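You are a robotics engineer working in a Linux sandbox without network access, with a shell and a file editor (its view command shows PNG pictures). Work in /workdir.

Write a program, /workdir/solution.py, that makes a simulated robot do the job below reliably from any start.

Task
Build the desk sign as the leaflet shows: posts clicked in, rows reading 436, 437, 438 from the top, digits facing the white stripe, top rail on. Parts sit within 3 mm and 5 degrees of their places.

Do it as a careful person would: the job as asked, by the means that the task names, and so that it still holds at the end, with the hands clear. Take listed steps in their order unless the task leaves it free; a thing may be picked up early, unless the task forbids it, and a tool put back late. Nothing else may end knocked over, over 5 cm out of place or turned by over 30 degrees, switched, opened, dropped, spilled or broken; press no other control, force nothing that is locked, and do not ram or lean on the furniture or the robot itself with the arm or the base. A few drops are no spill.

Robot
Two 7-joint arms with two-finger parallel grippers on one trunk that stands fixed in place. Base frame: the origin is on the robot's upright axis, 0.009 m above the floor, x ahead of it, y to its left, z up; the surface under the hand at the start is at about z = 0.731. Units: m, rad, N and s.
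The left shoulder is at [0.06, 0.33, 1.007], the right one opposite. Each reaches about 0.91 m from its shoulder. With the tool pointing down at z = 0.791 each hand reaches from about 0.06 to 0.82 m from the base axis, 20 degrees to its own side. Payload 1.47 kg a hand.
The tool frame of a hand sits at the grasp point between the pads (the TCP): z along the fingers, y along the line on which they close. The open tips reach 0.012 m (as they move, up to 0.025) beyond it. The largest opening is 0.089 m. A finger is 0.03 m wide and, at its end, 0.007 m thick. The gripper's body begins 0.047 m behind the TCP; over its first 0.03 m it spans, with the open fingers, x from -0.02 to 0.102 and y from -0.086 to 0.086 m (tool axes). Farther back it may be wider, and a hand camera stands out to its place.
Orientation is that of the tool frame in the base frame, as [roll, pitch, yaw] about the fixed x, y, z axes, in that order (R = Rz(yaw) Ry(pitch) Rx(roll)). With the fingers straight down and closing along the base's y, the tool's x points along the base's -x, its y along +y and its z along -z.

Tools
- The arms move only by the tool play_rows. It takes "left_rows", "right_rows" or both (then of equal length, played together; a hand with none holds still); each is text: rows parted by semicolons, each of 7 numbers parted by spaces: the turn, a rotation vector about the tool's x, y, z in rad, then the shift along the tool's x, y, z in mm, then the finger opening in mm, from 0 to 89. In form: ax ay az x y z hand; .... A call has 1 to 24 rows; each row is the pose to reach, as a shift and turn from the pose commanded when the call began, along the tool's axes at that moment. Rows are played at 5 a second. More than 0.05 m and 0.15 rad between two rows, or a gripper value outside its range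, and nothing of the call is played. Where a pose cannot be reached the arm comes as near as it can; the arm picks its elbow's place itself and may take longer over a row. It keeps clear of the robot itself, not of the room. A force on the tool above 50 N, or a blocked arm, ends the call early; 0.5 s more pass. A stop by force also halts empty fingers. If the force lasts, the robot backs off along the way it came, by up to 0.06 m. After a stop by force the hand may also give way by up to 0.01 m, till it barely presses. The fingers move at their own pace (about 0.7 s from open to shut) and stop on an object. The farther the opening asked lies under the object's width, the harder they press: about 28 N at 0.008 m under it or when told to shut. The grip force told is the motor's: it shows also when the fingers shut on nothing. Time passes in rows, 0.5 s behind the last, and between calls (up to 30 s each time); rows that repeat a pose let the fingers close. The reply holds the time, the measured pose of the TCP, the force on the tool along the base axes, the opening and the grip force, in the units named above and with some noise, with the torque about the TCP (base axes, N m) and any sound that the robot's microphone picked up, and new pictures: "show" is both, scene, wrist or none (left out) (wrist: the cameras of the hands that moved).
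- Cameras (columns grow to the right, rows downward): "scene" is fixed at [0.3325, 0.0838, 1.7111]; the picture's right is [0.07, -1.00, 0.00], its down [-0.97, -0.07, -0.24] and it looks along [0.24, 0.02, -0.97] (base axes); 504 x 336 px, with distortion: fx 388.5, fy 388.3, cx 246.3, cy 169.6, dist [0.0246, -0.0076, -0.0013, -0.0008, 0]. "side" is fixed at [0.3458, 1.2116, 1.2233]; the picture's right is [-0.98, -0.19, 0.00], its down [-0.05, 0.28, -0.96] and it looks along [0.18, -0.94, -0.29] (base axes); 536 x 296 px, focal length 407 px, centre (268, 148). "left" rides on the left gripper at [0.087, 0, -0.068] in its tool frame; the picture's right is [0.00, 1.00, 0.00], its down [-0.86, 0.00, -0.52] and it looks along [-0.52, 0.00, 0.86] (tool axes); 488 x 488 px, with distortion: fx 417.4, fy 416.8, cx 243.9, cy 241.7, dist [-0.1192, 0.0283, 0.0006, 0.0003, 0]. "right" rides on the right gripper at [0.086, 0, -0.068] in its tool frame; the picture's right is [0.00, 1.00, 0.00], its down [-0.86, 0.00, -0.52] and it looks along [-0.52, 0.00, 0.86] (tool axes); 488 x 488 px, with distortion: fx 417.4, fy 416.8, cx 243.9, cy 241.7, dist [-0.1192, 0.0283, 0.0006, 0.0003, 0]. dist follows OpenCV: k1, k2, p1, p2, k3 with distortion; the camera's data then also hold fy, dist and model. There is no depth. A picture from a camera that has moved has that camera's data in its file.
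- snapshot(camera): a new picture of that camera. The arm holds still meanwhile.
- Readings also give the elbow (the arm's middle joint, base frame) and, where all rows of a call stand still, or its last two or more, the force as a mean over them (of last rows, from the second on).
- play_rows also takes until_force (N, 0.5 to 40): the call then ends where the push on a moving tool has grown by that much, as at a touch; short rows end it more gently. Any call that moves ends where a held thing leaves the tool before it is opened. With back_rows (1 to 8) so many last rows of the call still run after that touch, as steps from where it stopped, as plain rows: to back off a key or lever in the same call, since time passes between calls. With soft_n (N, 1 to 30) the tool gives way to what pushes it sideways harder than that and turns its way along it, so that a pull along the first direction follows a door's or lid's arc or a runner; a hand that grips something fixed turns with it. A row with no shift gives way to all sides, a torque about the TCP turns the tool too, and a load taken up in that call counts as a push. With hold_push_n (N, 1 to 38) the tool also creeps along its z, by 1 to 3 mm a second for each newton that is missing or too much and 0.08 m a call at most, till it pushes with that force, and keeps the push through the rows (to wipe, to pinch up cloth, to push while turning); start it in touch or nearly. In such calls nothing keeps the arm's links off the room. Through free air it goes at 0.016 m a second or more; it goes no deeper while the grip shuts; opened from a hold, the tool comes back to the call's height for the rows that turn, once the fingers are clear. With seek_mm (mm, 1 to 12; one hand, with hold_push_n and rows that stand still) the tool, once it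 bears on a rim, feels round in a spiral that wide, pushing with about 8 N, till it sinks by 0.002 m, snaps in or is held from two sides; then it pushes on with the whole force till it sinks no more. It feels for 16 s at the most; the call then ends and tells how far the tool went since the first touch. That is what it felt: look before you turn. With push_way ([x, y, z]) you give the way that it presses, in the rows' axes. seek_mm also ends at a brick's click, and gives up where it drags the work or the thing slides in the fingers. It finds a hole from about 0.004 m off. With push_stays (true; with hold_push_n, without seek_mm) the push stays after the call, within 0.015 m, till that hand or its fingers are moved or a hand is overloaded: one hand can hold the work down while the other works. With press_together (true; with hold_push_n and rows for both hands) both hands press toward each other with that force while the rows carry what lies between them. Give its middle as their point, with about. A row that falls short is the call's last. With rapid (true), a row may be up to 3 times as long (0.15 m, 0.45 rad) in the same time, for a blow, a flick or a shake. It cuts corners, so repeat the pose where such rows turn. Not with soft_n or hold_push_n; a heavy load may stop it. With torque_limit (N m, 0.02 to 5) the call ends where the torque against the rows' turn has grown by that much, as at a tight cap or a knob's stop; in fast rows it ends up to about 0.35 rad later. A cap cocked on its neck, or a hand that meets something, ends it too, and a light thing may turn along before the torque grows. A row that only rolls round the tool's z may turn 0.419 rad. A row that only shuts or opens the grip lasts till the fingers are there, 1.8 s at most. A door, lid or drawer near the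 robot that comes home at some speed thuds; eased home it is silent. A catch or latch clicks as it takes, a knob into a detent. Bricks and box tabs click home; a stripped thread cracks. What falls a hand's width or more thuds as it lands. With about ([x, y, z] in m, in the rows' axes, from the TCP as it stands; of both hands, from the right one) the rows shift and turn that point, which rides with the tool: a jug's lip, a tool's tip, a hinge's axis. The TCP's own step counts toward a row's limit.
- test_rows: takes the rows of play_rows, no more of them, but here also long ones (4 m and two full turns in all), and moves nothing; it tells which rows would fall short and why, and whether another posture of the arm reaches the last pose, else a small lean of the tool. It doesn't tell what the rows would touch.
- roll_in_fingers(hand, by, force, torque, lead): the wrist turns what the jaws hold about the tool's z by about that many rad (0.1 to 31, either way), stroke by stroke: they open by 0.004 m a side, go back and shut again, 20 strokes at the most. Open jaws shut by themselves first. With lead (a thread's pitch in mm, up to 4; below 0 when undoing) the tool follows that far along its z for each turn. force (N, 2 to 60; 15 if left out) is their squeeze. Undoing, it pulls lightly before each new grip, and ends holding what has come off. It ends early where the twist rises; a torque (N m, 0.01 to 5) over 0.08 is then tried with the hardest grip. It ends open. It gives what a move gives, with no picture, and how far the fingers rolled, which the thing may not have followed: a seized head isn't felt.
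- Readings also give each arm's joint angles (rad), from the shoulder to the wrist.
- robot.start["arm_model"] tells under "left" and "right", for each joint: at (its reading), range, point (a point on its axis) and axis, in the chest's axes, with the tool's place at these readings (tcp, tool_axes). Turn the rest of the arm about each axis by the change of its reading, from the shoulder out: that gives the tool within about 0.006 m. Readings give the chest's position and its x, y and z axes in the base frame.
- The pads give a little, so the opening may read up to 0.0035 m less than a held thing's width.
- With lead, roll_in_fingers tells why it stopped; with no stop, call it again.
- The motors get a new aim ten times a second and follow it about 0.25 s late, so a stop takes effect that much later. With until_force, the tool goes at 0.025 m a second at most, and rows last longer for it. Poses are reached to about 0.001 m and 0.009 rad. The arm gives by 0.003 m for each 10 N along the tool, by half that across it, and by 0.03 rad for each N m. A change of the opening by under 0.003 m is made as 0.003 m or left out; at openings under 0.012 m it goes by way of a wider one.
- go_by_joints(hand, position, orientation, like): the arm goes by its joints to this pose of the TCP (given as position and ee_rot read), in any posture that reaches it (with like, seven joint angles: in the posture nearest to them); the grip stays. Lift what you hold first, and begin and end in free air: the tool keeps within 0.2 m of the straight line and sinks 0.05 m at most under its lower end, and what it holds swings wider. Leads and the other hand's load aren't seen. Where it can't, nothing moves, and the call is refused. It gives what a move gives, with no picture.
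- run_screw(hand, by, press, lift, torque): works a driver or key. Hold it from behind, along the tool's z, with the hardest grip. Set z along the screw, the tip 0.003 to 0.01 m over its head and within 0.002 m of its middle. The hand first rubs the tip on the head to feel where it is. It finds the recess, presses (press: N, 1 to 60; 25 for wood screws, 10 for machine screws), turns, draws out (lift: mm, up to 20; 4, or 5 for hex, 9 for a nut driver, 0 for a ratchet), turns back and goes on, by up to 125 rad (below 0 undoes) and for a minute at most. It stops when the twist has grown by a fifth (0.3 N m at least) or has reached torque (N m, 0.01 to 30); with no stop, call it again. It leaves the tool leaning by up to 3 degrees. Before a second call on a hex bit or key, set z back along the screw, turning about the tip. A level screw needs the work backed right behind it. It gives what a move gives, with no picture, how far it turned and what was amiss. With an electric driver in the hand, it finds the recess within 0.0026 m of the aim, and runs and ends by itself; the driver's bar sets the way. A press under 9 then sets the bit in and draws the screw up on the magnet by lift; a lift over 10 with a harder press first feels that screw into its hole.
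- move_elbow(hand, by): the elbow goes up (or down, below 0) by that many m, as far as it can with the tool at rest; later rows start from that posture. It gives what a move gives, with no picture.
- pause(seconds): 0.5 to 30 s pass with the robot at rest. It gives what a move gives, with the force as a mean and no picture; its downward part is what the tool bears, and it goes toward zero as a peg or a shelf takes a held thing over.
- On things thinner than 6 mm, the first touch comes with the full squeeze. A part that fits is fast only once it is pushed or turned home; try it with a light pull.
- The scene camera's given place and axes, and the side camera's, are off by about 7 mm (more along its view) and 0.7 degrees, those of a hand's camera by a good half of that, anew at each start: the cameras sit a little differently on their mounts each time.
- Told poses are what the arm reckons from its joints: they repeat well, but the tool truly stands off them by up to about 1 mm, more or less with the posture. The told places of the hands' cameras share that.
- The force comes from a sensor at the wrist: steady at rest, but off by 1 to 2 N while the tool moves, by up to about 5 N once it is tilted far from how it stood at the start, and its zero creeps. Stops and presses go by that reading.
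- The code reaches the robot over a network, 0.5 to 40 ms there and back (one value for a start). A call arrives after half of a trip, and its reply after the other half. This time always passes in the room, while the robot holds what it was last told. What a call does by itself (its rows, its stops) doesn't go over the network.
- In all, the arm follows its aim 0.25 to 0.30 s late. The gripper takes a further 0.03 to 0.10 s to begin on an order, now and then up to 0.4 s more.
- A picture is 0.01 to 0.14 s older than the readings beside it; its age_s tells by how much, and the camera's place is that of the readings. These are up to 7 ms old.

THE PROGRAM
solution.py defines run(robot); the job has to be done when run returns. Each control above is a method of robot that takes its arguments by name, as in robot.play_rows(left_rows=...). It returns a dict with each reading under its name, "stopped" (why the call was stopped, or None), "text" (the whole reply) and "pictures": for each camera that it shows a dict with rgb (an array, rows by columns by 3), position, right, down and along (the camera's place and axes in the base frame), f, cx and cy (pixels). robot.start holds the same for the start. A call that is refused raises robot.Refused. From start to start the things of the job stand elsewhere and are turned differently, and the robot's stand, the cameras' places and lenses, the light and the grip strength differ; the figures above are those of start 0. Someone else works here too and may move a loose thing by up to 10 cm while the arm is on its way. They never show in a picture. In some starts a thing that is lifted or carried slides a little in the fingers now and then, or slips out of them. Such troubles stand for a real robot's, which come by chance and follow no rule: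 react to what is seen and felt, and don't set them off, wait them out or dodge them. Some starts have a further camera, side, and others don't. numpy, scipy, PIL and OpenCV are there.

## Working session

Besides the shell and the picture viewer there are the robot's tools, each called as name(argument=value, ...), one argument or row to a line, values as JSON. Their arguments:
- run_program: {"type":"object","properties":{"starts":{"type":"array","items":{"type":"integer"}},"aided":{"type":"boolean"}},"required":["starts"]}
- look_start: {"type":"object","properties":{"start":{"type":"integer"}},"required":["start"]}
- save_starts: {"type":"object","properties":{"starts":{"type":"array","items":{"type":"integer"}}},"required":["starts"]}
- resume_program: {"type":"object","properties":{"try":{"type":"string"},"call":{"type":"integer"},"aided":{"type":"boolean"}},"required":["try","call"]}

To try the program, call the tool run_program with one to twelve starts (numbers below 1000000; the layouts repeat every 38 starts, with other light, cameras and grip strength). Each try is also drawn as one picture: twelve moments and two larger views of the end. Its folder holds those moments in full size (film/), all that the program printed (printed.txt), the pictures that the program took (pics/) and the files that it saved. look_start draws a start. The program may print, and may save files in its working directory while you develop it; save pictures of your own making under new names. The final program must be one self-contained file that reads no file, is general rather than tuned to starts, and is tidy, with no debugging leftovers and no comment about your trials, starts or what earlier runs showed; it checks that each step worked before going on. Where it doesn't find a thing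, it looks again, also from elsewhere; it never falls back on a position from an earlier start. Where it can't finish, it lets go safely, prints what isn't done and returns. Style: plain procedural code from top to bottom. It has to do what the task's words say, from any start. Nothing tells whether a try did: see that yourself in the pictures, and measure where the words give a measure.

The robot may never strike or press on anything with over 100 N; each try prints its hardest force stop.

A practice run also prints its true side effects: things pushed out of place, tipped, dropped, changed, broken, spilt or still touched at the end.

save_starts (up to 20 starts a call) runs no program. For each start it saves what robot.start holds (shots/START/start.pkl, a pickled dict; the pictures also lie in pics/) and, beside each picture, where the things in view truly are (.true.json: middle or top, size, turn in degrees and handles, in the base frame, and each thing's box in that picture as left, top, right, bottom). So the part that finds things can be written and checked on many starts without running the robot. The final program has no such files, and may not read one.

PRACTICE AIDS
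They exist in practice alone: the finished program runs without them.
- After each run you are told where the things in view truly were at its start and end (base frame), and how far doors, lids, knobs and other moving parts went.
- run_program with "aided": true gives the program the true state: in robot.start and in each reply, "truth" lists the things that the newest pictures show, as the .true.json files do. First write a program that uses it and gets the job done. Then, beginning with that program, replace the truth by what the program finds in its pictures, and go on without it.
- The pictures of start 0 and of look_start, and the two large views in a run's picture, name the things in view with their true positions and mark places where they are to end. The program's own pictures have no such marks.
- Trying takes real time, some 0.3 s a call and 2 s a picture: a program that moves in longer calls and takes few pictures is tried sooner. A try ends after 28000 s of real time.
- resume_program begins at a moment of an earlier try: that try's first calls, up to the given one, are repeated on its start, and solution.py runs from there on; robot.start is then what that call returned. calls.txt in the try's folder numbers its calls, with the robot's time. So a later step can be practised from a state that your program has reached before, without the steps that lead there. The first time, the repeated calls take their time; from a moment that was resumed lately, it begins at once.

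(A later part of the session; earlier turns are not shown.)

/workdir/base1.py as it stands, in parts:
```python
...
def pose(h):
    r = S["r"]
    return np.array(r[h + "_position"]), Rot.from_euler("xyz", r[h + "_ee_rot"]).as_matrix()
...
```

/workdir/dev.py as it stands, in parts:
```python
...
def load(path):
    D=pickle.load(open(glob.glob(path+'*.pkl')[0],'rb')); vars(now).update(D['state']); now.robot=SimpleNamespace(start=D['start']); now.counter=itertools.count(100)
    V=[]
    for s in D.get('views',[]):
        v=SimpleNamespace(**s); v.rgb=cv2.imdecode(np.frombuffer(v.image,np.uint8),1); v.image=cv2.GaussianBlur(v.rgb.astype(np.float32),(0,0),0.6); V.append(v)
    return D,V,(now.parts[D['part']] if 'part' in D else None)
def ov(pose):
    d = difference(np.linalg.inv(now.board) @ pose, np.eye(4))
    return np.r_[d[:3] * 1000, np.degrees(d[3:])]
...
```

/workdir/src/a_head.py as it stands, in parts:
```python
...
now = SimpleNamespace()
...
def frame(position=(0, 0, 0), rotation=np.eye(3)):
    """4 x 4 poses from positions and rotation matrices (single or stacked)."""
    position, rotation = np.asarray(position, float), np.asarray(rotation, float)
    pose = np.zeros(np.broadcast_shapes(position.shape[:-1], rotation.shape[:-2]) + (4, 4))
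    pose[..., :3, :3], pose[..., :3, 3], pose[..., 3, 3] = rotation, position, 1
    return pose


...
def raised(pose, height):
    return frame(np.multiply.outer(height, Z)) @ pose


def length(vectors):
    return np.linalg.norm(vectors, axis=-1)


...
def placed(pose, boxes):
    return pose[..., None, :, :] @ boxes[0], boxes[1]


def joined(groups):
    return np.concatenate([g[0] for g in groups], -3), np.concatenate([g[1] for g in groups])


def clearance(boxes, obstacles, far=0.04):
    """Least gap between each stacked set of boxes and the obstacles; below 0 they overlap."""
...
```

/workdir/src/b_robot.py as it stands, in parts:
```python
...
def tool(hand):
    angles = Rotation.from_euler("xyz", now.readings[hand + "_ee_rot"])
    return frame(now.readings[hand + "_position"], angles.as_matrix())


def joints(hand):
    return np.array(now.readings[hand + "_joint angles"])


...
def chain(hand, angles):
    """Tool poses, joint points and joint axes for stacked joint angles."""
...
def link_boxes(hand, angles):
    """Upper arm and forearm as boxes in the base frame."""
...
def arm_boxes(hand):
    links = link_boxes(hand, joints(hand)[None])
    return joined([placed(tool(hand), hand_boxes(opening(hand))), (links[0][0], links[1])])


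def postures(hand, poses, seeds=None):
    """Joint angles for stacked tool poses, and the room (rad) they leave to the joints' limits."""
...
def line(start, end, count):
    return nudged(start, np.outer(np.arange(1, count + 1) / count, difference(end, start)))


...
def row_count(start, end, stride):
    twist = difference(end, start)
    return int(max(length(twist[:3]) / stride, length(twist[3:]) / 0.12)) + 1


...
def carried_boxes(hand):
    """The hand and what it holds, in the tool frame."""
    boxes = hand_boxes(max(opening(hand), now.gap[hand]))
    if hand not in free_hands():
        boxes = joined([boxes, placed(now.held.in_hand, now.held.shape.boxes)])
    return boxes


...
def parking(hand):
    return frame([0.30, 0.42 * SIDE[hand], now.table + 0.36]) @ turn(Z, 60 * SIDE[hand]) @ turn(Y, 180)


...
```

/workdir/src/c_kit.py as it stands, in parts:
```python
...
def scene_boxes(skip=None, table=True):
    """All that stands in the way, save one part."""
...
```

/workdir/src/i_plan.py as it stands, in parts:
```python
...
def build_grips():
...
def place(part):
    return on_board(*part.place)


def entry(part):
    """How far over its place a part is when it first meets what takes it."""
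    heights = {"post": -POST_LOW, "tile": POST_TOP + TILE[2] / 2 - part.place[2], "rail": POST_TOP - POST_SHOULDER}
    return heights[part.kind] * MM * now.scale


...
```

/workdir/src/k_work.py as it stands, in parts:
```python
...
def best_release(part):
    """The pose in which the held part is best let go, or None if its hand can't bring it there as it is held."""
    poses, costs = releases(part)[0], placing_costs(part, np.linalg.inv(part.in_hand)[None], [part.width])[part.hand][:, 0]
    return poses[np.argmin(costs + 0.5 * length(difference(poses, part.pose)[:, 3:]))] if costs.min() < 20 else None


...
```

```bash
cd /workdir && cat src/j_look.py src/k_work.py src/l_main.py
```

```text
# ---------------------------------------------------------------- keeping track of the board and the parts

def add_part(kind, pose=None, digit=None):
    part = SimpleNamespace(number=next(now.counter), kind=kind, shape=now.shapes[kind], pose=pose, digit=digit, place=None,
                           seated=False, strayed=pose is None, known=pose is not None, last=None, troubles=0)
    now.parts.append(part)
    return part


def parts_of(kind):
    return [part for part in now.parts if part.kind == kind]


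def stock_board(pose, scale):
    """Sets the board up with a post in each holder and a tile in each slot, till the pictures tell otherwise."""
    now.board, now.scale, now.table, now.parts = pose, scale, pose[2, 3] + TABLE * MM * scale, []
    build_shapes()
    for x, y in HOLDERS:
        add_part("post", on_board(x, y, HOLDER_TOP))
    for x, y in SLOTS:
        add_part("tile", on_board(x, y, MAT + TILE[2] / 2))


def shift_board(pose):
    """Gives the board a new pose; the parts on it go along."""
    shift, now.board = pose @ np.linalg.inv(now.board), pose
    for part in now.parts:
        if part.pose is not None and part is not now.held and part.kind != "leaflet":
            part.pose = shift @ part.pose


def board_point(x, y, z):
    return on_board(x, y, z)[:3, 3]


def sight_board():
    """Views of the free hands, from high up, in which the foot was spotted. The scene camera tells where to look first."""
    for hand in HANDS:
        park(hand)
    match, pose, _ = spot_foot(photo("scene"))
    targets = [pose[:3, 3]] * bool(match > 0.5) + [np.array([0.6, y, now.table]) for y in (0.05, 0.25, -0.15)]
    views = []
    for target, hand in itertools.product(targets, free_hands()):
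        view = vantage(hand, target, 20 * SIDE[hand], 25, 0.46)
        park(hand)
        view.spot = spot_foot(view)
        views += [view] * bool(view.spot[0] > 0.6)
        if {view.name for view in views} == set(free_hands()):
            return views
    raise Trouble("the foot of the sign is not to be seen")


def calibrate(views, start):
    result = fit(views, start=start, calibrate=True)
    if result.board_share < 0.5:
        raise Trouble("the board does not fit the pictures")
    now.mount = result.mounts
    stock_board(result.board, result.scale)
    for hand in HANDS:
        note_colours(hand, views)


def read_racks(views):
    """Reads the digits of the tiles in the racks; a slot that shows none is taken for empty."""
    for tile in parts_of("tile"):
        digit, match, _ = max((read_face(tile, tile.pose, view) for view in views), key=lambda reading: reading[1])
        tile.digit = digit if match > 0.7 else None
    now.parts = [part for part in now.parts if part.kind != "tile" or part.digit]


def survey():
    """Measures the board, the kit's scale and the cameras' mounts, reads the tiles and finds the leaflet."""
    far = sight_board()
    stock_board(*guess_board(far))
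    calibrate(far, 4)
    find_leaflet(add_part("leaflet"), far)
    near, racks = [], []
    for hand in HANDS:
        side = SIDE[hand]
        for point, bearing, slope, distance in (((-10, 60 * side, 0), 120, 15, 0.27), ((-20, 0, 0), -60, 30, 0.24), ((-20, 30 * side, 0), 35, 50, 0.25)):
            near.append(vantage(hand, board_point(*point), bearing * side, slope, distance))
            near[-1].spot = spot_foot(near[-1])
        racks.append(vantage(hand, board_point(-85, 200 * side, 0), 0, 52, 0.25))
        racks.append(vantage(hand, board_point(-90, 130 * side, MAT), 60 * side, 25, 0.4))
        park(hand)
    spotted = far + [view for view in near if view.spot[0] > 0.6]
    for view in spotted:
        view.pose = view.told @ now.mount[view.name]
    stock_board(*guess_board(spotted))
    calibrate(spotted, 4)
    for view in racks:
        view.pose = view.told @ now.mount[view.name]
    calibrate(spotted + racks, 3)
    read_racks(racks)
    find_leaflet(add_part("leaflet"), far + racks[1::2])
    build_grips()
    return far + racks[1::2]


def check_board(views, result):
    """Takes the board's pose from a fit; if its outline was not found, the board has been moved and is sought anew."""
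    if result.board_share > 0.45 or result.seen[:, 0].sum() < 80:
        shift_board(result.board)
        return
    views = sight_board()
    pose = guess_board(views)[0]
    pose[2, 3] = now.board[2, 3]
    shift_board(pose)
    for start in (4, 2):
        shift_board(fit(views, start=start).board)
    raise Trouble("the board has been moved")


def look(target, bearing, slope, distance, must_see=None):
    """A view of the target by the nearer free hand, or else by the other; the bearing counts toward that hand's side."""
    hands = sorted(free_hands(), key=lambda hand: -SIDE[hand] * target[1])
    for hand in hands:
        try:
            if OTHER[hand] in hands:
                park(OTHER[hand])
            return vantage(hand, target, bearing * SIDE[hand], slope, distance, must_see)
        except Trouble:
            if hand == hands[-1]:
                raise


def look_closely(part, pose):
    """Two near views of where a part may be."""
    target, points = apply(pose, part.shape.middle), apply(pose, part.shape.core)
    distance = 0.2 if part.kind == "tile" else 0.24
    views = [look(target, bearing, 35, distance, points) for bearing in (-10, 75)]
    check_board(views, fit(views, start=3))
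    return views


def confirm(part, pose):
    """Looks closely at a likely pose and keeps what is found there, if it is the part."""
    views = look_closely(part, pose)
    jitter = about_own_axes(3, 4, part.shape.middle)
    seeds = jitter(np.repeat(pose @ part.shape.alike, 500, 0), now.random.normal(size=(500 * len(part.shape.alike), 6)))
    merit, share, pose = search(part, views, seeds)[0]
    if share < 0.55 or merit < 15:
        return False
    part.pose, part.known = pose, False
    if part.kind == "tile" and orient(part, views) not in (None, part.digit):
        spare = add_part("tile", part.pose)
        part.pose = None
    return part.pose is not None


def seen_in_place(part, views):
    """Whether the views show the part in its sockets, grooves or pegs; if so, its pose is set."""
    part.pose = None
    if part.kind == "tile":
        poses = raised(place(part), np.arange(0, entry(part) - 0.01, 0.002))
        readings = [(*read_face(part, pose, view), pose) for pose in poses for view in views]
        digit, match, _, pose = max(readings, key=lambda reading: reading[1])
        found = digit == part.digit and match > 0.7
    else:
        sizes = (0.4, 0.4, 2), (2, 2, 1)
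        seeds = about_own_axes(*sizes)(raised(place(part), entry(part) / 4)[None], now.random.normal(size=(600, 6)))
        part.pose = climb(part.shape, seeds, [clues(view, part) for view in views], about_own_axes(*sizes), 30, 1)[0][0]
        result = fit(views, [(part, place(part), spread((1, 1, 4), 3))], 2)
        pose, offset = result.poses[0], difference(result.poses[0], place(part))
        found = result.shares[0] > 0.5 and length(offset[:2]) < 0.002 and offset[2] < entry(part)
    part.pose = pose if found else None
    return found


def find(part, views=()):
    """Looks for a part: in the views at hand, in its place and where it was last, then all over the work."""
    if part.last is not None and length((part.last - place(part)[:3, 3])[:2]) < 0.03 and seen_in_place(part, front_views(part)):
        return
    below = None if part.last is None else np.append(part.last[:2], board_point(0, 0, MAT)[2])
    tours = [[(below, 0, 25, 0.36), (below, 85, 20, 0.36)]] * (below is not None)
    tours += [[(board_point(-80, y, MAT), bearing, 25, 0.4) for y in (170, -170) for bearing in (0, 70)],
              [(board_point(60, y, MAT), bearing, 12, 0.38) for y in (130, -130) for bearing in (30, 100)],
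              [(board_point(x, y, MAT), 40, 30, 0.42) for x, y in ((-50, 330), (-190, 120), (-190, -120), (-50, -330))]]
    for tour in [None] * bool(views) + tours:
        if tour:
            views = [look(*sight) for sight in tour]
            check_board(views, fit(views, start=3))
        likely = [pose for merit, share, pose in search(part, views) if merit > 0]
        if any(confirm(part, pose) for pose in likely[:1] + [pose for pose in likely if length((pose - likely[0])[:3, 3]) > 0.03][:1]):
            return
    part.troubles += 4
    raise Trouble("it is not to be seen")


def measure(part, views):
    """Finds how the held part sits in the fingers, where it may have slid, and how the board stands to it."""
    pad = tool(part.hand) @ frame((tip_depth(part.width) - 0.008) * Z)
    slide = lambda poses, twists: pad @ nudged(np.eye(4), twists * [0.0025, 0.0004, 0.0025, 0.006, 0.04, 0.006]) @ np.linalg.inv(pad) @ poses
    twists = now.random.normal(size=(5000, 6)) * [12 if part.kind == "rail" else 4, 0, 4, 0, 3, 0] * now.random.random((5000, 1)) ** 0.5
    evidence, candidates = [clues(view, part) for view in views], [part.pose]
    for variant in part.pose @ part.shape.alike[:None if part.strayed and part.kind == "post" else 1]:
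        candidates += list(distinct(part.shape, climb(part.shape, slide(variant, twists), evidence, slide, 40)[0], 2))
    results = []
    for candidate in candidates:
        axes, part.pose = pad[:3, :3].T, candidate
        to_pad = np.block([[axes, axes @ np.cross(np.eye(3), pad[:3, 3] - candidate[:3, 3]).T], [np.zeros((3, 3)), axes]])
        results.append(fit(views, [(part, candidate, to_pad.T @ spread((2, 0.7, 2), (0.7, 2, 0.7)) @ to_pad)], 2))
    result = results[int(np.argmax([result.gains[0] + 4 * (k == 0) for k, result in enumerate(results)]))]
    part.pose = tool(part.hand) @ part.in_hand
    check_board(views, result)
    if result.shares[0] < 0.4:
        raise Trouble("it can't be made out in the fingers")
    part.pose = result.poses[0]
    if part.kind == "tile" and not part.known:
        orient(part, views)
    part.in_hand = np.linalg.inv(tool(part.hand)) @ part.pose


# ---------------------------------------------------------------- the work

def close_in(hand, part, grasp, width):
    """From the stand-off to the grasp, feeling its way, and shuts the fingers on the part."""
    goal = part.pose @ grasp
    move(hand, goal @ frame(-0.015 * Z), 0.005, until_force=6)
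    if not slide_to(hand, goal, goal[:3, 2], 4):
        short = (goal[:3, 3] - tool(hand)[:3, 3]) @ goal[:3, 2]
        move(hand, tool(hand) @ frame(-(0.03 if short > 0.003 else 0.003) * Z), 0.01)
        if short > 0.003:
            lose(part, "the fingers met something on the way to it")
    grip(hand, 0)
    if not -0.0045 < opening(hand) - width < 0.003:
        grip(hand, max(width, opening(hand)) + PLAY)
        move(hand, tool(hand) @ frame(-STANDOFF * Z), 0.01, until_force=10)
        lose(part, "the fingers did not close on it")
    in_hand = np.linalg.inv(tool(hand)) @ part.pose
    in_hand[1, 3] = np.linalg.inv(grasp)[1, 3]
    part.hand, part.in_hand, part.width, part.gripped, now.held = hand, in_hand, width, opening(hand), part


def slide_to(hand, goal, direction, limit):
    """Lines up with the goal, then goes to it along the direction in short rows; tells whether it met nothing."""
    ahead = (goal[:3, 3] - tool(hand)[:3, 3]) @ direction
    return follow(hand, line(frame(-ahead * direction) @ goal, goal, int(abs(ahead) / 0.002) + 1), until_force=limit)


def let_go(hand, width):
    grip(hand, width + PLAY)
    move(hand, tool(hand) @ frame(-STANDOFF * Z), 0.005, until_force=10)


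def pick(part):
    """Takes a part where it lies, after a last look from just above it, and lifts it."""
    options = rank_grasps(part, picking_costs(part))
    if not options:
        lose(part, "no hand can get at it")
    _, hand, grasp, width = options[0]
    park(OTHER[hand])
    now.gap[hand] = width + PLAY
    travel(hand, part.pose @ grasp @ frame(-STANDOFF * Z))
    result = fit([photo(hand)], [(part, part.pose, spread((2, 2, 0.5), (1, 1, 1.5)))], 3)
    if result.shares[0] < 0.45 or length(difference(result.poses[0], part.pose)[:3]) > 0.005:
        lose(part, "it is not where it was")
    part.pose = result.poses[0]
    close_in(hand, part, grasp, width)
    if not move(hand, raised(tool(hand), 0.025), 0.005):
        raise Trouble("it does not lift")


def read_in_hand(tile):
    """Shows the front of a held tile to the other hand's camera."""
    watcher = OTHER[tile.hand]
    poses, costs = in_the_air(tile)
    costs += 8 * (poses[:, :3, 0] @ unit(np.array([-0.4, SIDE[watcher], 0.4])))
    park(watcher)
    travel(tile.hand, poses[costs.argmin()] @ np.linalg.inv(tile.in_hand))
    front = -tile.pose[:3, 0]
    bearing, slope = np.degrees([np.arctan2(front[1], -front[0]), np.arccos(front[2])])
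    measure(tile, [vantage(watcher, tile.pose[:3, 3], bearing, min(slope, 65), 0.2), photo(tile.hand)])
    if not tile.known:
        tile.in_hand = tile.in_hand @ turn(Z, 180)
        raise Trouble("its digit can't be read")


def hand_over(part):
    """Passes the held part to the other hand, in the air over the mat."""
    giver, taker, grips, held_by = part.hand, OTHER[part.hand], now.grips[part.kind], part.width
    fits = finger_gaps(grips.poses, grips.widths, placed(np.linalg.inv(part.in_hand), finger_room(held_by))) > 0.003
    poses, costs = in_the_air(part)
    meetings = []
    for total, _, grasp, width in rank_grasps(part, {taker: np.where(fits, 0, np.inf)})[:12]:
        together = total + costs + air_costs(part, taker, poses @ grasp, width)
        meetings += [(together[k], poses[k], grasp, width) for k in np.argsort(together)[:1] if together[k] < np.inf]
    if not meetings:
        raise Trouble("the other hand can't take it over")
    _, pose, grasp, width = min(meetings, key=lambda meeting: meeting[0])
    park(taker)
    travel(giver, pose @ np.linalg.inv(part.in_hand))
    now.gap[taker] = width + PLAY
    travel(taker, part.pose @ grasp @ frame(-STANDOFF * Z))
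    before = part.pose
    measure(part, [photo(taker), photo(giver)])
    if length(difference(part.pose, before) * [1, 1, 1, 0.04, 0.04, 0.04]) > 0.007:
        raise Trouble("it sits otherwise in the fingers than was planned")
    close_in(taker, part, grasp, width)
    let_go(giver, held_by)
    park(giver)


def best_release(part):
    """The pose in which the held part is best let go, or None if its hand can't bring it there as it is held."""
    poses, costs = releases(part)[0], placing_costs(part, np.linalg.inv(part.in_hand)[None], [part.width])[part.hand][:, 0]
    return poses[np.argmin(costs + 0.5 * length(difference(poses, part.pose)[:, 3:]))] if costs.min() < 20 else None


def insert(part):
    """Lines the held part up over its place under both hands' cameras, lets it in and lets go."""
    hand, watcher = part.hand, OTHER[part.hand]
    over = lambda release, gap: raised(release, place(part)[2, 3] + entry(part) + gap - release[2, 3])
    park(watcher)
    travel(hand, over(best_release(part), 0.028) @ np.linalg.inv(part.in_hand))
    mouth = board_point(*part.place[:2], {"post": 25, "tile": POST_SHOULDER - 15, "rail": part.place[2] - 15}[part.kind])
    bearing = SIDE[watcher] * (15 + 40 * abs(tool(hand)[:3, 1] @ now.board[:3, 1]))
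    view = vantage(watcher, mouth, bearing, 60, 0.24, apply(part.pose, part.shape.edges[::6, 0]))
    offset, misses = np.zeros(3), 0
    for _ in range(10):
        measure(part, [view or photo(watcher), photo(hand)])
        view, release = None, best_release(part)
        error = None if release is None else difference(part.pose, over(release, 0.004))
        if release is None or length(error[3:]) > 0.5:
            raise Trouble("it sits otherwise in the fingers than was planned")
        if length(error[:3]) > 0.002 or length(error[3:]) > 0.015:
            if not move(hand, over(release, 0.004) @ np.linalg.inv(part.in_hand), 0.004, until_force=5):
                move(hand, raised(tool(hand), 0.01), 0.005)
            continue
        tip = apply(part.pose, part.shape.middle) + (part.pose[:3, 2] * (POST_LOW - 57.5) * MM if part.kind == "post" else 0)
        shift = np.append((release[:3, 3] - tip)[:2], release[2, 3] - part.pose[2, 3] - 0.002 * (part.kind != "tile"))
        slide_to(hand, frame(shift + offset) @ tool(hand), -Z, 6)
        depth = place(part)[2, 3] + entry(part) - part.pose[2, 3]
        if depth > {"post": 0.008, "tile": 0.017, "rail": 0.003}[part.kind]:
            now.held = None
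            let_go(hand, part.width)
            return [photo(watcher), photo(hand)]
        move(hand, raised(tool(hand), depth + 0.005), 0.004)
        misses += 1
        offset = spin(2.4 * misses * Z) @ X * 0.0006 * np.sqrt(misses - 1)
    raise Trouble("it does not go in")


def press(part, limit):
    """Pushes a part home from above with shut finger tips, till it clicks, is there, or takes the limit's force."""
    top = {"post": POST_TOP, "tile": TILE[2] / 2, "rail": RAIL[2] / 2}[part.kind] * MM * now.scale * Z
    start, end = apply(part.pose, top), apply(place(part), top)
    yaws, leans = np.array(list(itertools.product(range(0, 360, 30), (0, 8, 16, 22)))).T
    stances = frame(rotation=now.board[:3, :3]) @ turn(Z, yaws) @ turn(Y, 180 - leans) @ frame(-tip_depth(0) * Z)
    costs = rate(frame(start + 0.003 * Z) @ stances, 0.0, scene_boxes(part))
    for hand in HANDS:
        costs[hand] += leans / 15 + 0.3 * length(difference(stances, tool(hand))[:, 3:]) + 2 * length(tool(hand)[:2, 3] - start[:2])
    hand = min(HANDS, key=lambda hand: costs[hand].min())
    if costs[hand].min() == np.inf:
        raise Trouble("no hand can press it")
    stance = stances[costs[hand].argmin()]
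    if length(tool(hand)[:2, 3] - start[:2]) > 0.08:
        park(OTHER[hand])
    now.gap[hand] = 0
    travel(hand, frame(start + 0.02 * Z) @ stance)
    grip(hand, 0)
    unloaded, pushed = force(hand), np.zeros(3)
    slide_to(hand, frame(end - 0.003 * Z + (start - end) * [1, 1, 0]) @ stance, -Z, 3)
    for _ in range(18):
        load = force(hand) - unloaded
        if now.clicked or load[2] > limit:
            break
        step = (((frame(end) @ stance)[:3, 3] - tool(hand)[:3, 3]) * 0.7 + load * 0.25 * MM).clip(-0.0015, 0.0015) * [1, 1, 0] - 0.003 * Z
        pushed += step
        if not play(hand, frame(step @ tool(hand)[:3, :3])[None]):
            pushed[:] = 0
            break
    back = np.vstack([np.outer((0.25, 0.5, 0.75, 1), -pushed), np.outer((0.02, 0.04, 0.06), Z) - pushed])
    play(hand, frame(back @ tool(hand)[:3, :3]))
    return hand


def front_views(part):
    views = [look(board_point(0, part.place[1], 60), bearing, 55, 0.25) for bearing in (40, -10)]
    check_board(views, fit(views, start=3))
    return views


def height_over_place(part):
    return part.pose[2, 3] - place(part)[2, 3]


def stands_in_place(part):
    """Whether the part is known to be in its socket, in its grooves or on its pegs, home or not."""
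    offset = difference(part.pose, place(part))
    return length(offset[:2]) < 0.002 and -0.003 < offset[2] < entry(part) and length(offset[3:]) < 0.15


def bring(part):
    """Takes a part from wherever it is to its place and lets go of it; returns views of it there."""
    if now.held is None:
        pick(part)
    if part.kind == "tile" and not part.known:
        read_in_hand(part)
    for _ in range(3):
        if best_release(part) is not None:
            now.clicked = False
            return insert(part)
        hand_over(part)
    raise Trouble("no grasp suits its place")


def settle(part):
    """Gets a part that stands in its place all the way home, and checks that."""
    if part.kind == "tile" and height_over_place(part) < 0.0025:
        return
    if part.kind == "tile" or not now.clicked:
        now.clicked = False
        hand = press(part, 8 if part.kind == "tile" else 38)
        last = part.pose
        if not seen_in_place(part, [photo(name) for name in HANDS]) and not seen_in_place(part, front_views(part)):
            part.pose = last
            lose(part, "it left its place under the push")
    if height_over_place(part) > 0.0025 or (part.kind == "post" and not now.clicked):
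        raise Trouble("it has not gone home")


def install(part, spot, name):
    """Gets one part to its place, whatever state it is in, and looks again after each trouble."""
    part.place, part.troubles, now.clicked = spot, 0, False
    while part.troubles < 9:
        try:
            if now.held is None and part.pose is None:
                find(part)
            if now.held is not None or not stands_in_place(part):
                views = bring(part)
                last = part.pose
                if not seen_in_place(part, views) and not seen_in_place(part, front_views(part)):
                    part.pose = last
                    lose(part, "it is not in its place after all")
            if spot[2] >= 0:                            # part of the sign, not just laid on the mat
                settle(part)
                part.pose, part.seated = place(part), True
            return
        except Trouble as trouble:
            print("%s: %s" % (name, trouble))
            part.troubles += 1
    raise Trouble("%s is not in" % name)


def make_plan(rail):
    """The leaflet's steps: a part, its place on the board, and a name."""
    plan = [(parts_of("post")[k], (0, SOCKETS[k], 0), "post %d" % (k + 1)) for k in (1, 0, 2, 3)]
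    unused = parts_of("tile")
    for row, digits in enumerate(ROWS):
        for column, digit in enumerate(digits):
            spot = (0, SOCKETS[column] - 25, (row + 0.5) * TILE[2])
            fitting = [tile for tile in unused if tile.digit == digit]
            tile = min(fitting, key=lambda tile: length(tile.pose[:3, 3] - board_point(*spot))) if fitting else add_part("tile", digit=digit)
            unused = [other for other in unused if other is not tile]
            plan.append((tile, spot, "the %s of %s" % (digit, digits)))
    return plan + [(rail, (0, 0, POST_SHOULDER + RAIL[2] / 2), "the top rail")]


def rail_shut_in(plan):
    """Whether the sign, once it stands, would keep the hands from the rail."""
    rail, poses = plan[-1][0], [part.pose for part, _, _ in plan]
    for part, spot, _ in plan[:-1]:
        part.pose = on_board(*spot)
    rail.place = plan[-1][1]
    options = rank_grasps(rail, picking_costs(rail))
    for (part, _, _), pose in zip(plan, poses):
        part.pose = pose
    return not options or options[0][0] > HAND_OVER


def begin(robot):
    now.robot, now.readings, now.clicked = robot, robot.start, False
    now.board, now.table, now.parts, now.held = None, 0.731, [], None
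    now.random, now.counter = np.random.default_rng(0), itertools.count()
    now.gap, now.mount = {hand: OPEN for hand in HANDS}, {hand: np.eye(4) for hand in HANDS}
    now.white, now.mat_light = {}, {}
    now.camera = {hand: np.linalg.inv(tool(hand)) @ camera_pose(robot.start["pictures"][hand]) for hand in HANDS}
    for hand in HANDS:
        go_home(hand)


def run(robot):
    begin(robot)
    try:
        views = survey()
        rail = add_part("rail")
        plan = make_plan(rail)
        find(rail, views)
        if rail_shut_in(plan):
            install(rail, (-100, 0, MAT + RAIL[2] / 2), "the rail, out of the way")
        for step in plan:
            install(*step)
        print("The sign is built.")
    except Trouble as trouble:
        print("Not finished: %s." % trouble)
    for hand in HANDS:
        park(hand)
```

```bash
cd /workdir && cat z_dev.py dev.py ed.py build.sh; grep -v "    step" runs/014_start38/log.txt | cut -c1-240 | tail -70
```

```text
# ---------------------------------------------------------------- development only
import pickle, time, os, traceback, copy
np.set_printoptions(precision=1, suppress=True, linewidth=220)
DEV = SimpleNamespace(log=open("log.txt", "w"), n=0, truth={}, calls=0, depth=0)
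def say(*a):
    print("%6.1f c%d" % (now.readings["t"], DEV.calls), " " * DEV.depth, *a, file=DEV.log, flush=True)
def ov(pose):
    """board-frame position (mm) and rotation vector (deg)"""
    d = difference(np.linalg.inv(now.board) @ pose, np.eye(4))
    return np.r_[d[:3] * 1000, np.degrees(d[3:])]
def dump(tag, **extra):
    DEV.n += 1
    state = {k: v for k, v in vars(now).items() if k not in ("robot", "counter", "grips", "readings")}
    state["readings"] = {k: v for k, v in now.readings.items() if k != "pictures"}
    def pack(v):
        d = dict(vars(v)); d["image"] = v.png; d.pop("png"); return d
    if "views" in extra: extra["views"] = [pack(v) for v in extra["views"]]
    pickle.dump(dict(state=state, truth=DEV.truth, start={k: v for k, v in now.robot.start.items() if k != "pictures"}, **extra), open("d%03d_%s.pkl" % (DEV.n, tag), "wb"))
    return "d%03d" % DEV.n
def truth_of(part):
    if part.pose is None: return ""
    word = part.kind if part.kind != "tile" else dict(zip("2345678", "two three four five six seven eight".split())).get(part.digit, "tile") + " tile"
    c = apply(part.pose, part.shape.middle)
    T = [t for t in DEV.truth.values() if word in t["name"]]
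    if not T: return ""
    t = min(T, key=lambda t: length(t["centre"] - c))
    return "est-true %s tilt %s" % ((c - t["centre"]) * 1000, t["tilt"])
_note = note
def note(reply):
    DEV.calls += 1; DEV.fresh = False
    extra = [l[:110] for l in reply["text"].split("\n") if not l.startswith(("left_", "right_", "chest", "t:", "stops so", "truth", "picture", "left joints", "right joints")) and l.strip()]
    now.readings = reply
    if extra: say("reply", extra, *[force(h) for h in HANDS])
    return _note(reply)
_photo = photo
def photo(name):
    robot = now.robot
    reply = robot.snapshot(camera=name); DEV.calls += 1
    if not getattr(DEV, "fresh", False): DEV.truth = {}
    DEV.fresh = True
    DEV.truth.update({(t["name"], tuple(t["centre"])): t for t in reply.get("truth") or []})
    now.robot = SimpleNamespace(start=robot.start, snapshot=lambda camera: reply)
    view = _photo(name); now.robot = robot
    view.png = cv2.imencode(".png", reply["pictures"][name]["rgb"])[1].tobytes()
    return view
def traced(name, before=None, after=None):
    inner = globals()[name]
    def outer(*a, **k):
        t0 = time.process_time(); pre = before(*a, **k) if before else ""
        if pre is not None: say(">" + name, pre)
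        DEV.depth += 1
        try: r = inner(*a, **k)
        except Trouble as e:
            say("!" + name, e); raise
        finally: DEV.depth -= 1
        if after: say("<" + name, after(r, *a, **k), "cpu %.1f" % (time.process_time() - t0))
        return r
    globals()[name] = outer
_fit = fit
def fit(*a, **k):
    DEV.fits = getattr(DEV, "fits", [])[-12:] + [_fit(*a, **k)]
    return DEV.fits[-1]
def _pre_measure(part, views):
    DEV.before = part.pose; DEV.fits = []; DEV.tag = dump("measure", views=views, part=now.parts.index(part))
def _post_measure(r, part, views):
    d = difference(np.linalg.inv(tool(part.hand)) @ part.pose, np.linalg.inv(tool(part.hand)) @ DEV.before)
    return "%s moved %s at %s fits %s %s" % (DEV.tag, np.r_[d[:3] * 1000, np.degrees(d[3:])], ov(part.pose), [(round(f.gains[0]), round(float(f.shares[0]), 2), round(float(f.board_share), 2)) for f in DEV.fits], truth_of(part))
traced("measure", _pre_measure, _post_measure)
traced("install", lambda part, spot, name: "==== " + name, lambda r, part, spot, name: truth_of(part))
traced("survey", None, lambda r: "%s board %s scale %.3f mounts %s digits %s leaflet %s" % (dump("survey", views=r), now.board[:3, 3] * 1000, now.scale, [difference(now.mount[h], np.eye(4)) * 1000 for h in HANDS], [t.digit for t in parts_of("tile")], [l.pose is not None and ov(l.pose) for l in parts_of("leaflet")]))
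traced("calibrate", lambda views, start: None, lambda r, views, start: (100 * DEV.fits[-1].found[:, 0] / DEV.fits[-1].seen[:, 0]).round())
traced("rank_grasps", lambda *a: None, lambda r, part, taking: [(round(float(c), 1), h, (g[:3, 3] * 1000).round(), g[:3, 2].round(2).tolist(), g[:3, 0].round(2).tolist()) for c, h, g, w in r[:1]])
traced("close_in", lambda hand, part, grasp, width: "%s look %s %s %s" % (hand, DEV.fits[-1].shares * 100, ov(part.pose), truth_of(part)), lambda r, hand, part, g, width: "width %.1f of %.1f" % (part.gripped * 1000, width * 1000))
traced("slide_to", lambda *a: None, lambda r, hand, goal, d, l: "%s left %s F %s" % (r, difference(goal, tool(hand)) * 1000, force(hand)))
traced("search", lambda part, views, seeds=None: dump("search", views=views, part=now.parts.index(part), seeds=seeds), lambda r, *a: [(round(m), round(float(s), 2), ov(p).round()) for m, s, p in r[:3]])
traced("seen_in_place", lambda part, views: dump("seen", views=views, part=now.parts.index(part)) and None, lambda r, part, views: "d%03d %s %s %s %s" % (DEV.n, r, part.pose is not None and ov(part.pose), part.kind != "tile" and DEV.fits[-1].shares * 100, truth_of(part)))
traced("find", lambda part, *a: part.kind, lambda r, part, *a: "%s known %s %s" % (ov(part.pose), part.known, truth_of(part)))
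traced("press", lambda part, limit: "", lambda r, *a: "%s clicked %s" % (r, now.clicked))
for _n in ("hand_over", "read_in_hand", "sight_board"): traced(_n, lambda *a: "")
_play = play
def play(hand, steps, gap=None, **k):
    r = _play(hand, steps, gap, **k)
    if len(steps) == 1 and gap is None and not k: say("step", hand, ov(tool(hand))[:3], force(hand))
    return r
_run = run
def run(robot):
    try: _run(robot)
    except Exception:
        traceback.print_exc(); traceback.print_exc(file=DEV.log); dump("crash")
    say("end"); print("t", now.readings["t"], "calls", DEV.calls)
import glob,pickle,time,sys
for f in sorted(glob.glob('/workdir/src/[a-y]_*.py')): exec(compile(open(f).read(),f,'exec'))
np.set_printoptions(precision=2,suppress=True,linewidth=200)
def load_survey(d):
    D=pickle.load(open(d+'/shots.pkl','rb'))
    now.robot=SimpleNamespace(start=D['start']); now.readings=D['start']; now.held=None; now.parts=[]; now.white={}; now.mat_light={}
    now.random, now.counter = np.random.default_rng(0), itertools.count(); now.gap={h:OPEN for h in HANDS}
    now.mount={h:np.eye(4) for h in HANDS}; now.camera=D['camera']; now.table=0.731
    V=[]
    for s in D['shots']:
        v=SimpleNamespace(**s); v.image=cv2.GaussianBlur(v.rgb.astype(np.float32),(0,0),0.6); V.append(v)
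    return D,V
def load(path):
    D=pickle.load(open(glob.glob(path+'*.pkl')[0],'rb')); vars(now).update(D['state']); now.robot=SimpleNamespace(start=D['start']); now.counter=itertools.count(100)
    V=[]
    for s in D.get('views',[]):
        v=SimpleNamespace(**s); v.rgb=cv2.imdecode(np.frombuffer(v.image,np.uint8),1); v.image=cv2.GaussianBlur(v.rgb.astype(np.float32),(0,0),0.6); V.append(v)
    return D,V,(now.parts[D['part']] if 'part' in D else None)
def ov(pose):
    d = difference(np.linalg.inv(now.board) @ pose, np.eye(4))
    return np.r_[d[:3] * 1000, np.degrees(d[3:])]
def overlay(view,bodies,zoom=2,crop=None,occl=True):
    im=cv2.resize((255*(view.image.clip(0,255)/255.)**0.7).astype(np.uint8)[...,::-1],None,fx=zoom,fy=zoom,interpolation=cv2.INTER_CUBIC)
    if bodies: solids=joined([placed(p,s.boxes) for s,p in bodies])
    for shape,pose in bodies:
        pts,px,n,t,u=outline(view,shape.edges,pose)
        if occl: u&=~(hidden(view.pose[:3,3],pts,solids,-0.0003)|hidden(view.pose[:3,3],pts,view.arms,0.001))
        if not u.any(): continue
        off,st=find_edges(view,px[u],n[u],t[u],0.8)
        for p,o,s_ in zip(px[u],off,st):
            cv2.circle(im,tuple(np.round(((p+0.5)*zoom-0.5)*16).astype(int)),int(16*max(0.8,zoom/3)),(0,255,0) if abs(o)<1.3 and s_>0.4 else (0,0,255),-1,cv2.LINE_AA,4)
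    if crop is not None: im=im[crop[1]*zoom:crop[3]*zoom,crop[0]*zoom:crop[2]*zoom]
    return im[::-1,::-1].copy() if view.name in HANDS else im
def sheet(ims,n,name='v/a.png'):
    h=max(i.shape[0] for i in ims); w=max(i.shape[1] for i in ims)
    ims=[cv2.copyMakeBorder(i,0,h-i.shape[0],0,w-i.shape[1],0) for i in ims]
    while len(ims)%n: ims.append(ims[0]*0)
    cv2.imwrite('/workdir/'+name,np.vstack([np.hstack(ims[i:i+n]) for i in range(0,len(ims),n)]))
def all_bodies(): return [(now.shapes['board'],now.board)]+[(p.shape,p.pose) for p in now.parts if p.pose is not None]
def prep(d):
    D,V=load_survey(d)
    tag=lambda *t:[v for v in V if v.tag in t]
    far,near,racks=tag('first'),tag('cal1','cal2','cal3'),[V[3],V[2],V[9],V[8]]
    for v in far+near: v.spot=spot_foot(v)
    stock_board(*guess_board(far)); calibrate(far,4); print('far',difference(now.board,D['board'])*1000,now.scale/D['scale'])
    find_leaflet(add_part("leaflet"), far); print(ov(now.parts[-1].pose))
    spotted=far+near
    for v in spotted: v.pose=v.told@now.mount[v.name]
    stock_board(*guess_board(spotted)); calibrate(spotted,4)
    for v in racks: v.pose=v.told@now.mount[v.name]
    calibrate(spotted+racks,3); print('all',difference(now.board,D['board'])*1000,now.scale/D['scale'])
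    print([[(a,round(float(b),2)) for a,b,c in [max((read_face(t,t.pose,v) for v in racks),key=lambda r:r[1])]][0] for t in parts_of('tile')])
    read_racks(racks); find_leaflet(add_part("leaflet"), far+racks[1::2]); print(ov(now.parts[-1].pose)); build_grips()
    return D,far+racks[1::2]
def sub(p,a,b,n=1):
    p='/workdir/'+p; s=open(p).read(); assert s.count(a)==n,(p,a,s.count(a)); open(p,'w').write(s.replace(a,b))
#!/bin/sh
cd /workdir
if [ "$1" = final ]; then cat src/[a-y]_*.py > solution.py; else cat src/[a-y]_*.py z_dev.py $1 > solution.py; fi
python -m pyflakes solution.py 2>/dev/null | grep -v redefinition; python -c "import ast;ast.parse(open('solution.py').read())"; wc -l solution.py
 288.5 c149   <close_in width 13.6 of 13.4 cpu 0.0
 291.2 c151   step left [  13.2 -157.6  157.7] [ 0.2 -0.7  0.3]
 304.1 c157   <measure d012 moved [ 0.3  0.1 -0.3 -0.  -0.  -0. ] at [  0.3 -24.1  41.6  -0.2  -0.2   0.1] fits [(99, 0.85, 0.88), (99, 0.85, 0.88)] est-true [-0.4  0.1  0.2] tilt 0 cpu 0.6
 306.8 c160   <measure d013 moved [ 0.4 -0.2 -0.3 -0.  -0.1  0.1] at [  0.1 -24.3  17.5  -0.2  -0.1   0. ] fits [(89, 0.81, 0.89), (89, 0.81, 0.89)] est-true [ 0.4 -0.1  0.1] tilt 0 cpu 0.6
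 310.0 c161   <slide_to True left [-0.9  0.3 -3.4 -0.  -1.   2. ] F [-1.   0.2  4.7] cpu 0.0
 314.4 c165   <seen_in_place d014 True [  0.4 -24.1   1.2  -0.   -0.    0.4] [90.6] est-true [-0.1 -0.1 -0.2] tilt 0 cpu 0.4
 314.4 c165   >press 
 320.4 c168     reply ['stopped in row 12 (left hand): the force on the tool changed by as much as was asked; the commanded pose now l'] [ 0.4 -0.2  1.5] [ 0.1  0.  -0.4]
 320.4 c168    <slide_to False left [-0.6  0.4 -4.2 -3.3  4.3  1.2] F [ 0.4 -0.2  1.5] cpu 0.0
 326.5 c176    reply ['heard: snap'] [-2.7  0.1 26.7] [ 0.  -0.2 -0.4]
 328.6 c177   <press left clicked True cpu 0.1
 328.6 c179   <seen_in_place d015 True [  0.1 -24.3  -0.1  -0.1   0.    2.6] [85.9] est-true [-0.5 -0.2 -0.5] tilt 0 cpu 0.4
 328.6 c179  <install est-true [-0.5  0.1 -0.4] tilt 0 cpu 3.4
 328.6 c179  >install ==== post 4
 328.6 c179   <rank_grasps [(1.4, 'right', array([  0.,  -4., 101.]), [0.0, 0.26, -0.97], [0.0, 0.97, 0.26])] cpu 0.4
 343.7 c184   >close_in right look [90.6] [  17.4 -215.2   -7.2   -0.1    0.1   -0.4] est-true [-0.4  0.3 -0.6] tilt 0
 348.3 c186    <slide_to True left [ 0.7  0.2 -0.   5.5 -2.3  3. ] F [ 0.1  0.1 -0.3] cpu 0.0
 349.2 c187   <close_in width 15.3 of 15.3 cpu 0.0
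 357.8 c193   <measure d016 moved [-0.4  0.2 -0.4 -0.  -0.1  0. ] at [  1.  -72.   42.4   0.2  -0.4  -0.3] fits [(156, 0.94, 0.89), (91, 0.69, 0.89)] est-true [ 0.2 -0.2  0. ] tilt 0 cpu 0.6
 360.5 c196   <measure d017 moved [ 0.4  0.1 -0.2  0.1  0.1 -0.2] at [ -0.4 -72.1  17.4   0.2   0.2   0.4] fits [(148, 0.91, 0.89), (131, 0.84, 0.89)] est-true [ 0.2 -0.  -0. ] tilt 0 cpu 0.7
 363.8 c197   <slide_to True left [-0.3 -0.6 -3.2  0.   0.   0. ] F [-0.8 -1.1  3.8] cpu 0.0
 368.4 c201   <seen_in_place d018 True [ -0.1 -71.7  -1.2   0.   -0.   -0.6] [90.] est-true [ 0.4 -0.5 -2.6] tilt 0 cpu 0.4
 368.4 c201   >press 
 381.0 c206     reply ['stopped in row 11 (left hand): the force on the tool changed by as much as was asked; the commanded pose now l'] [ 0.3 -0.3  1.3] [-0.1  0.1  0. ]
 381.0 c206    <slide_to False left [-0.  -0.8 -4.3 -0.1  1.8 -1.4] F [ 0.3 -0.3  1.3] cpu 0.0
 387.2 c214    reply ['heard: snap'] [-2.8  0.6 26.4] [0.  0.  0.1]
 389.1 c215   <press left clicked True cpu 0.1
 389.1 c217   <seen_in_place d019 True [  0.3 -71.9  -1.9  -0.1   0.3   0.8] [90.8] est-true [ 1.   0.5 -2.3] tilt 0 cpu 0.4
 389.1 c217  <install est-true [ 0.5  0.4 -0.4] tilt 0 cpu 3.8
 389.1 c217  >install ==== the 4 of 438
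 389.1 c217   <rank_grasps [(1.7, 'left', array([ 0.,  0., 27.]), [0.0, -0.0, -1.0], [0.0, 1.0, -0.0])] cpu 0.3
 402.8 c222   >close_in left look [89.9] [-52.6 135.9  -1.8   0.2  -0.5  -0.3] est-true [-0.  -0.6 -0.2] tilt 0
 407.4 c224    <slide_to True left [ 0.1 -0.5 -0.5  8.1  1.3 -2.8] F [ 0.2 -0.2  0.7] cpu 0.0
 408.4 c225   <close_in width 5.4 of 5.7 cpu 0.0
 419.0 c231   <measure d020 moved [ 0.4  0.2 -0.4  0.   0.1 -0. ] at [ -0.6  47.4 170.9   0.1   0.   -0.2] fits [(44, 0.8, 0.9), (21, 0.57, 0.9)] est-true [-0.   0.3  0.5] tilt 0 cpu 0.6
 421.8 c234   <measure d021 moved [-0.  -0.1 -0.5 -0.  -0.4 -0.1] at [  0.3  47.8 146.5  -0.4   0.1   0.4] fits [(45, 0.82, 0.9), (22, 0.57, 0.9)] est-true [-0.4 -0.2  0.1] tilt 0 cpu 0.6
 427.1 c235   <slide_to True left [-0.2 -0.3 -0.6  0.   0.   0. ] F [ 0.  -0.2  0.8] cpu 0.0
 428.0 c236   reply ['heard: thud'] [-0.1 -0.2  0.9] [-0.1  0.1 -0.4]
 431.0 c239   <seen_in_place d022 True [ 0.  47.9 19.1  0.   0.   0. ] False est-true [ 0.3 -0.1 -0.3] tilt 0 cpu 0.4
 431.0 c239  <install est-true [ 0.3 -0.1 -0.3] tilt 0 cpu 2.8
 431.0 c239  >install ==== the 3 of 438
 431.0 c239   <rank_grasps [(1.7, 'left', array([ 0.,  0., 27.]), [0.0, -0.0, -1.0], [0.0, 1.0, -0.0])] cpu 0.3
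 445.2 c245   >close_in left look [87.9] [-122.8  136.    -2.    -0.1    0.1    0.3] est-true [-0.  -0.  -0.3] tilt 0
 450.1 c247    <slide_to True left [-0.3  0.   0.4  5.9  0.3 -4.7] F [ 0.4 -0.1  0.6] cpu 0.0
 451.1 c248   <close_in width 5.4 of 5.7 cpu 0.0
 477.5 c257   <measure d023 moved [ 0.2  0.3 -0.8 -0.1 -0.3 -0.4] at [ -0.2   0.2 171.6  -0.4  -0.5   0.4] fits [(55, 0.95, 0.89), (21, 0.58, 0.89), (3, 0.38, 0.89)] est-true [-0.3  0.2  0.2] tilt 0 cpu 0.8
 480.3 c260   <measure d024 moved [ 0.3 -0.2 -0.   0.1  0.1  0.1] at [  0.1  -0.8 146.8  -0.3   0.   -0.2] fits [(53, 0.88, 0.89), (16, 0.51, 0.89), (17, 0.55, 0.89)] est-true [0.1 0.3 0.4] tilt 0 cpu 0.8
 485.7 c261   <slide_to True left [ 0.  -0.3  0.2 -9.   0.5  1. ] F [ 0.  -0.3  0.8] cpu 0.0
 489.7 c265   <seen_in_place d025 True [ 0.   0.  19.1  0.   0.  -0. ] False est-true [ 0.   0.2 -0.3] tilt 0 cpu 0.5
 489.7 c265  <install est-true [ 0.   0.2 -0.3] tilt 0 cpu 4.8
 489.7 c265  >install ==== the 8 of 438
 489.7 c265   <rank_grasps [(1.8, 'left', array([ 0.,  0., 27.]), [0.0, -0.0, -1.0], [0.0, 1.0, -0.0])] cpu 0.3
 510.2 c272   >close_in left look [86.3] [-123.  -191.5   -1.9    0.6   -0.8   -0.6] est-true [-0.1 -0.2 -0.3] tilt 0
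 514.8 c274    <slide_to True left [ 0.1 -0.2 -0.5  3.3 -3.9 -0.5] F [0.1 0.  0.7] cpu 0.0
 515.8 c275   <close_in width 5.4 of 5.7 cpu 0.0
 517.5 c276   !install the 8 of 438 is not in
Traceback (most recent call last):
  File "solution.py", line 1673, in run
    try: _run(robot)
         ~~~~^^^^^^^
  File "solution.py", line 1584, in run
    park(hand)
    ~~~~^^^^^^
  File "solution.py", line 332, in park
    travel(hand, parking(hand))
    ~~~~~~^^^^^^^^^^^^^^^^^^^^^
  File "solution.py", line 305, in travel
    raise Trouble("no free way for the %s hand" % hand)
<run_path>.Trouble: no free way for the left hand
 517.5 c276  end
```

```bash
cd /workdir && cat > t10.py <<'EOF'
exec(open('dev.py').read())
D,V,_=load('runs/014_start38/d026'); build_grips()
hand='left'; part=now.held
print('held',part.digit,ov(part.pose),'tool',ov(tool(hand)),joints(hand), 'right',tool('right')[:3,3],joints('right'))
start,boxes=tool(hand),carried_boxes(hand)
scene=scene_boxes(now.held); other=arm_boxes('right')
print('start clear scene',clearance(placed(start[None],boxes),scene),'other',clearance(placed(start[None],boxes),other))
print('links',clearance(link_boxes(hand,joints(hand)[None]),scene),clearance(link_boxes(hand,joints(hand)[None]),other))
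rel=best_release(part)
goal=raised(rel, place(part)[2,3]+entry(part)+0.028-rel[2,3])@np.linalg.inv(part.in_hand)
for goal in (goal,parking(hand)):
  posture=postures(hand,goal[None])[0][0]; print('goal',ov(goal),posture)
  obstacles=joined([scene,other])
  margin = min(0.012, clearance(placed(np.array([start, goal]), boxes), obstacles).min() - 0.002); print('margin',margin)
  count = max(row_count(start, goal, 0.035), int(np.abs(posture - joints(hand)).max() / 0.11) + 1)
  share = np.linspace(0, 1, count + 1)[:, None]
  seeds = joints(hand) + share * (posture - joints(hand))
  middle = chain(hand, seeds)[0][:, :3, :3]
  middle[0], middle[-1] = start[:3, :3], goal[:3, :3]
  low = min(start[2, 3], goal[2, 3])
  for rise, back in itertools.product((0, 0.05, 0.12, 0.16, 0.2, 0.25, 0.3), (0, 0.06, 0.14)):
        first, last = (raised(pose, max(0, low + rise - pose[2, 3])) for pose in (start, goal))
        bow = back * np.minimum(1, 4 * np.minimum(share, 1 - share)) * X
        across = frame(first[:3, 3] + share * (last - first)[:3, 3] - bow, middle)
        corners = [start, *across, goal]
        dense = np.concatenate([line(a, b, row_count(a, b, 0.012)) for a, b in zip(corners, corners[1:])])
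        gaps = clearance(placed(dense, boxes), obstacles)
        near_end = np.minimum(length(dense[:, :3, 3] - start[:3, 3]), length(dense[:, :3, 3] - goal[:3, 3]))
        bad=gaps-np.minimum(0.015, margin + 0.2 * near_end)
        angles, room = postures(hand, across, seeds)
        print(rise,back,'worst %.1f at %d/%d gap %.1f'%(bad.min()*1000,bad.argmin(),len(bad),gaps[bad.argmin()]*1000),'room %.2f'%room.min(),'links %.3f'%clearance(link_boxes(hand, angles), obstacles).min())
EOF
python t10.py; cat runs/014_start38/printed.txt | head -30
```

```text
held 8 [-123.28 -191.16   23.33    0.59   -0.84   -0.59] tool [-123.58 -191.32   50.95  127.78  126.54    1.12] [ 1.48  1.11 -1.17  1.45  1.03  1.27  1.72] right [ 0.3  -0.42  1.09] [ 0.39 -0.87 -0.43  2.29 -0.33  1.67 -2.02]
start clear scene [0.01] other [0.04]
links [0.04] [0.04]
goal [   0.07  -47.7   198.23 -127.24 -127.31    0.46] [ 0.65  0.75 -0.39  1.02  0.27  1.41  1.84]
margin 0.010915574634965676
0 0 worst -12.3 at 2/26 gap 2.7 room 0.52 links 0.040
0 0.06 worst -8.9 at 2/30 gap 5.8 room 0.52 links 0.040
0 0.14 worst -3.3 at 1/40 gap 10.0 room 0.52 links 0.040
0.05 0 worst -2.0 at 1/30 gap 12.9 room 0.51 links 0.040
0.05 0.06 worst -2.0 at 1/34 gap 12.9 room 0.52 links 0.040
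0.05 0.14 worst -2.0 at 1/44 gap 12.9 room 0.52 links 0.040
0.12 0 worst -2.1 at 1/28 gap 12.9 room 0.46 links 0.040
0.12 0.06 worst -2.1 at 1/34 gap 12.9 room 0.52 links 0.040
0.12 0.14 worst -2.1 at 1/46 gap 12.9 room 0.52 links 0.040
0.16 0 worst -2.1 at 1/32 gap 12.9 room 0.38 links 0.040
0.16 0.06 worst -2.1 at 1/38 gap 12.9 room 0.48 links 0.040
0.16 0.14 worst -2.1 at 1/50 gap 12.9 room 0.48 links 0.040
0.2 0 worst -2.1 at 1/38 gap 12.9 room 0.12 links 0.040
0.2 0.06 worst -2.1 at 1/44 gap 12.9 room 0.29 links 0.040
0.2 0.14 worst -2.1 at 1/56 gap 12.9 room 0.29 links 0.040
0.25 0 worst -2.1 at 1/46 gap 12.9 room -1.00 links 0.040
0.25 0.06 worst -2.1 at 1/52 gap 12.9 room -1.00 links 0.040
0.25 0.14 worst -2.1 at 1/64 gap 12.9 room -1.00 links 0.040
0.3 0 worst -2.1 at 1/55 gap 12.9 room -1.00 links -0.100
0.3 0.06 worst -2.1 at 1/61 gap 12.9 room -1.00 links -0.100
0.3 0.14 worst -2.1 at 1/73 gap 12.9 room -1.00 links -0.100
goal [-375.1   303.22  329.21  -93.72  153.67   -0.03] [ 0.46 -0.9  -0.46  2.29 -0.36  1.68 -1.98]
margin 0.010915574634965676
0 0 worst -13.1 at 2/70 gap 1.5 room 0.86 links 0.040
0 0.06 worst -6.7 at 1/70 gap 6.4 room 0.72 links 0.040
0 0.14 worst -4.6 at 2/78 gap 10.1 room 0.53 links 0.040
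0.05 0 worst -2.0 at 1/74 gap 12.9 room 0.87 links 0.040
0.05 0.06 worst -2.0 at 1/74 gap 12.9 room 0.76 links 0.040
0.05 0.14 worst -2.0 at 1/82 gap 12.9 room 0.58 links 0.040
0.12 0 worst -2.1 at 1/80 gap 12.9 room 0.86 links 0.040
0.12 0.06 worst -2.1 at 1/80 gap 12.9 room 0.81 links 0.040
0.12 0.14 worst -2.1 at 1/88 gap 12.9 room 0.65 links 0.040
0.16 0 worst -2.1 at 1/83 gap 12.9 room 0.77 links 0.040
0.16 0.06 worst -2.1 at 1/83 gap 12.9 room 0.77 links 0.040
0.16 0.14 worst -2.1 at 1/91 gap 12.9 room 0.69 links 0.040
0.2 0 worst -2.1 at 1/86 gap 12.9 room 0.65 links 0.040
0.2 0.06 worst -2.1 at 1/86 gap 12.9 room 0.65 links 0.040
0.2 0.14 worst -2.1 at 1/94 gap 12.9 room 0.65 links 0.040
0.25 0 worst -2.1 at 1/90 gap 12.9 room 0.43 links 0.040
0.25 0.06 worst -2.1 at 1/90 gap 12.9 room 0.43 links 0.040
0.25 0.14 worst -2.1 at 1/98 gap 12.9 room 0.43 links 0.040
0.3 0 worst -2.1 at 1/96 gap 12.9 room -1.00 links 0.040
0.3 0.06 worst -2.1 at 1/96 gap 12.9 room -1.00 links 0.040
0.3 0.14 worst -2.1 at 1/104 gap 12.9 room -1.00 links 0.040
post 2: no place for the right camera
post 2: no place for the right camera
the 3 of 438: no place for the right camera
the 8 of 438: no free way for the left hand
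the 8 of 438: no free way for the left hand
the 8 of 438: no free way for the left hand
the 8 of 438: no free way for the left hand
the 8 of 438: no free way for the left hand
the 8 of 438: no free way for the left hand
the 8 of 438: no free way for the left hand
the 8 of 438: no free way for the left hand
the 8 of 438: no free way for the left hand
Not finished: the 8 of 438 is not in.
Traceback (most recent call last):
  File "solution.py", line 1673, in run
    try: _run(robot)
         ~~~~^^^^^^^
  File "solution.py", line 1584, in run
    park(hand)
    ~~~~^^^^^^
  File "solution.py", line 332, in park
    travel(hand, parking(hand))
    ~~~~~~^^^^^^^^^^^^^^^^^^^^^
  File "solution.py", line 305, in travel
    raise Trouble("no free way for the %s hand" % hand)
<run_path>.Trouble: no free way for the left hand
t 517.5 calls 276
```

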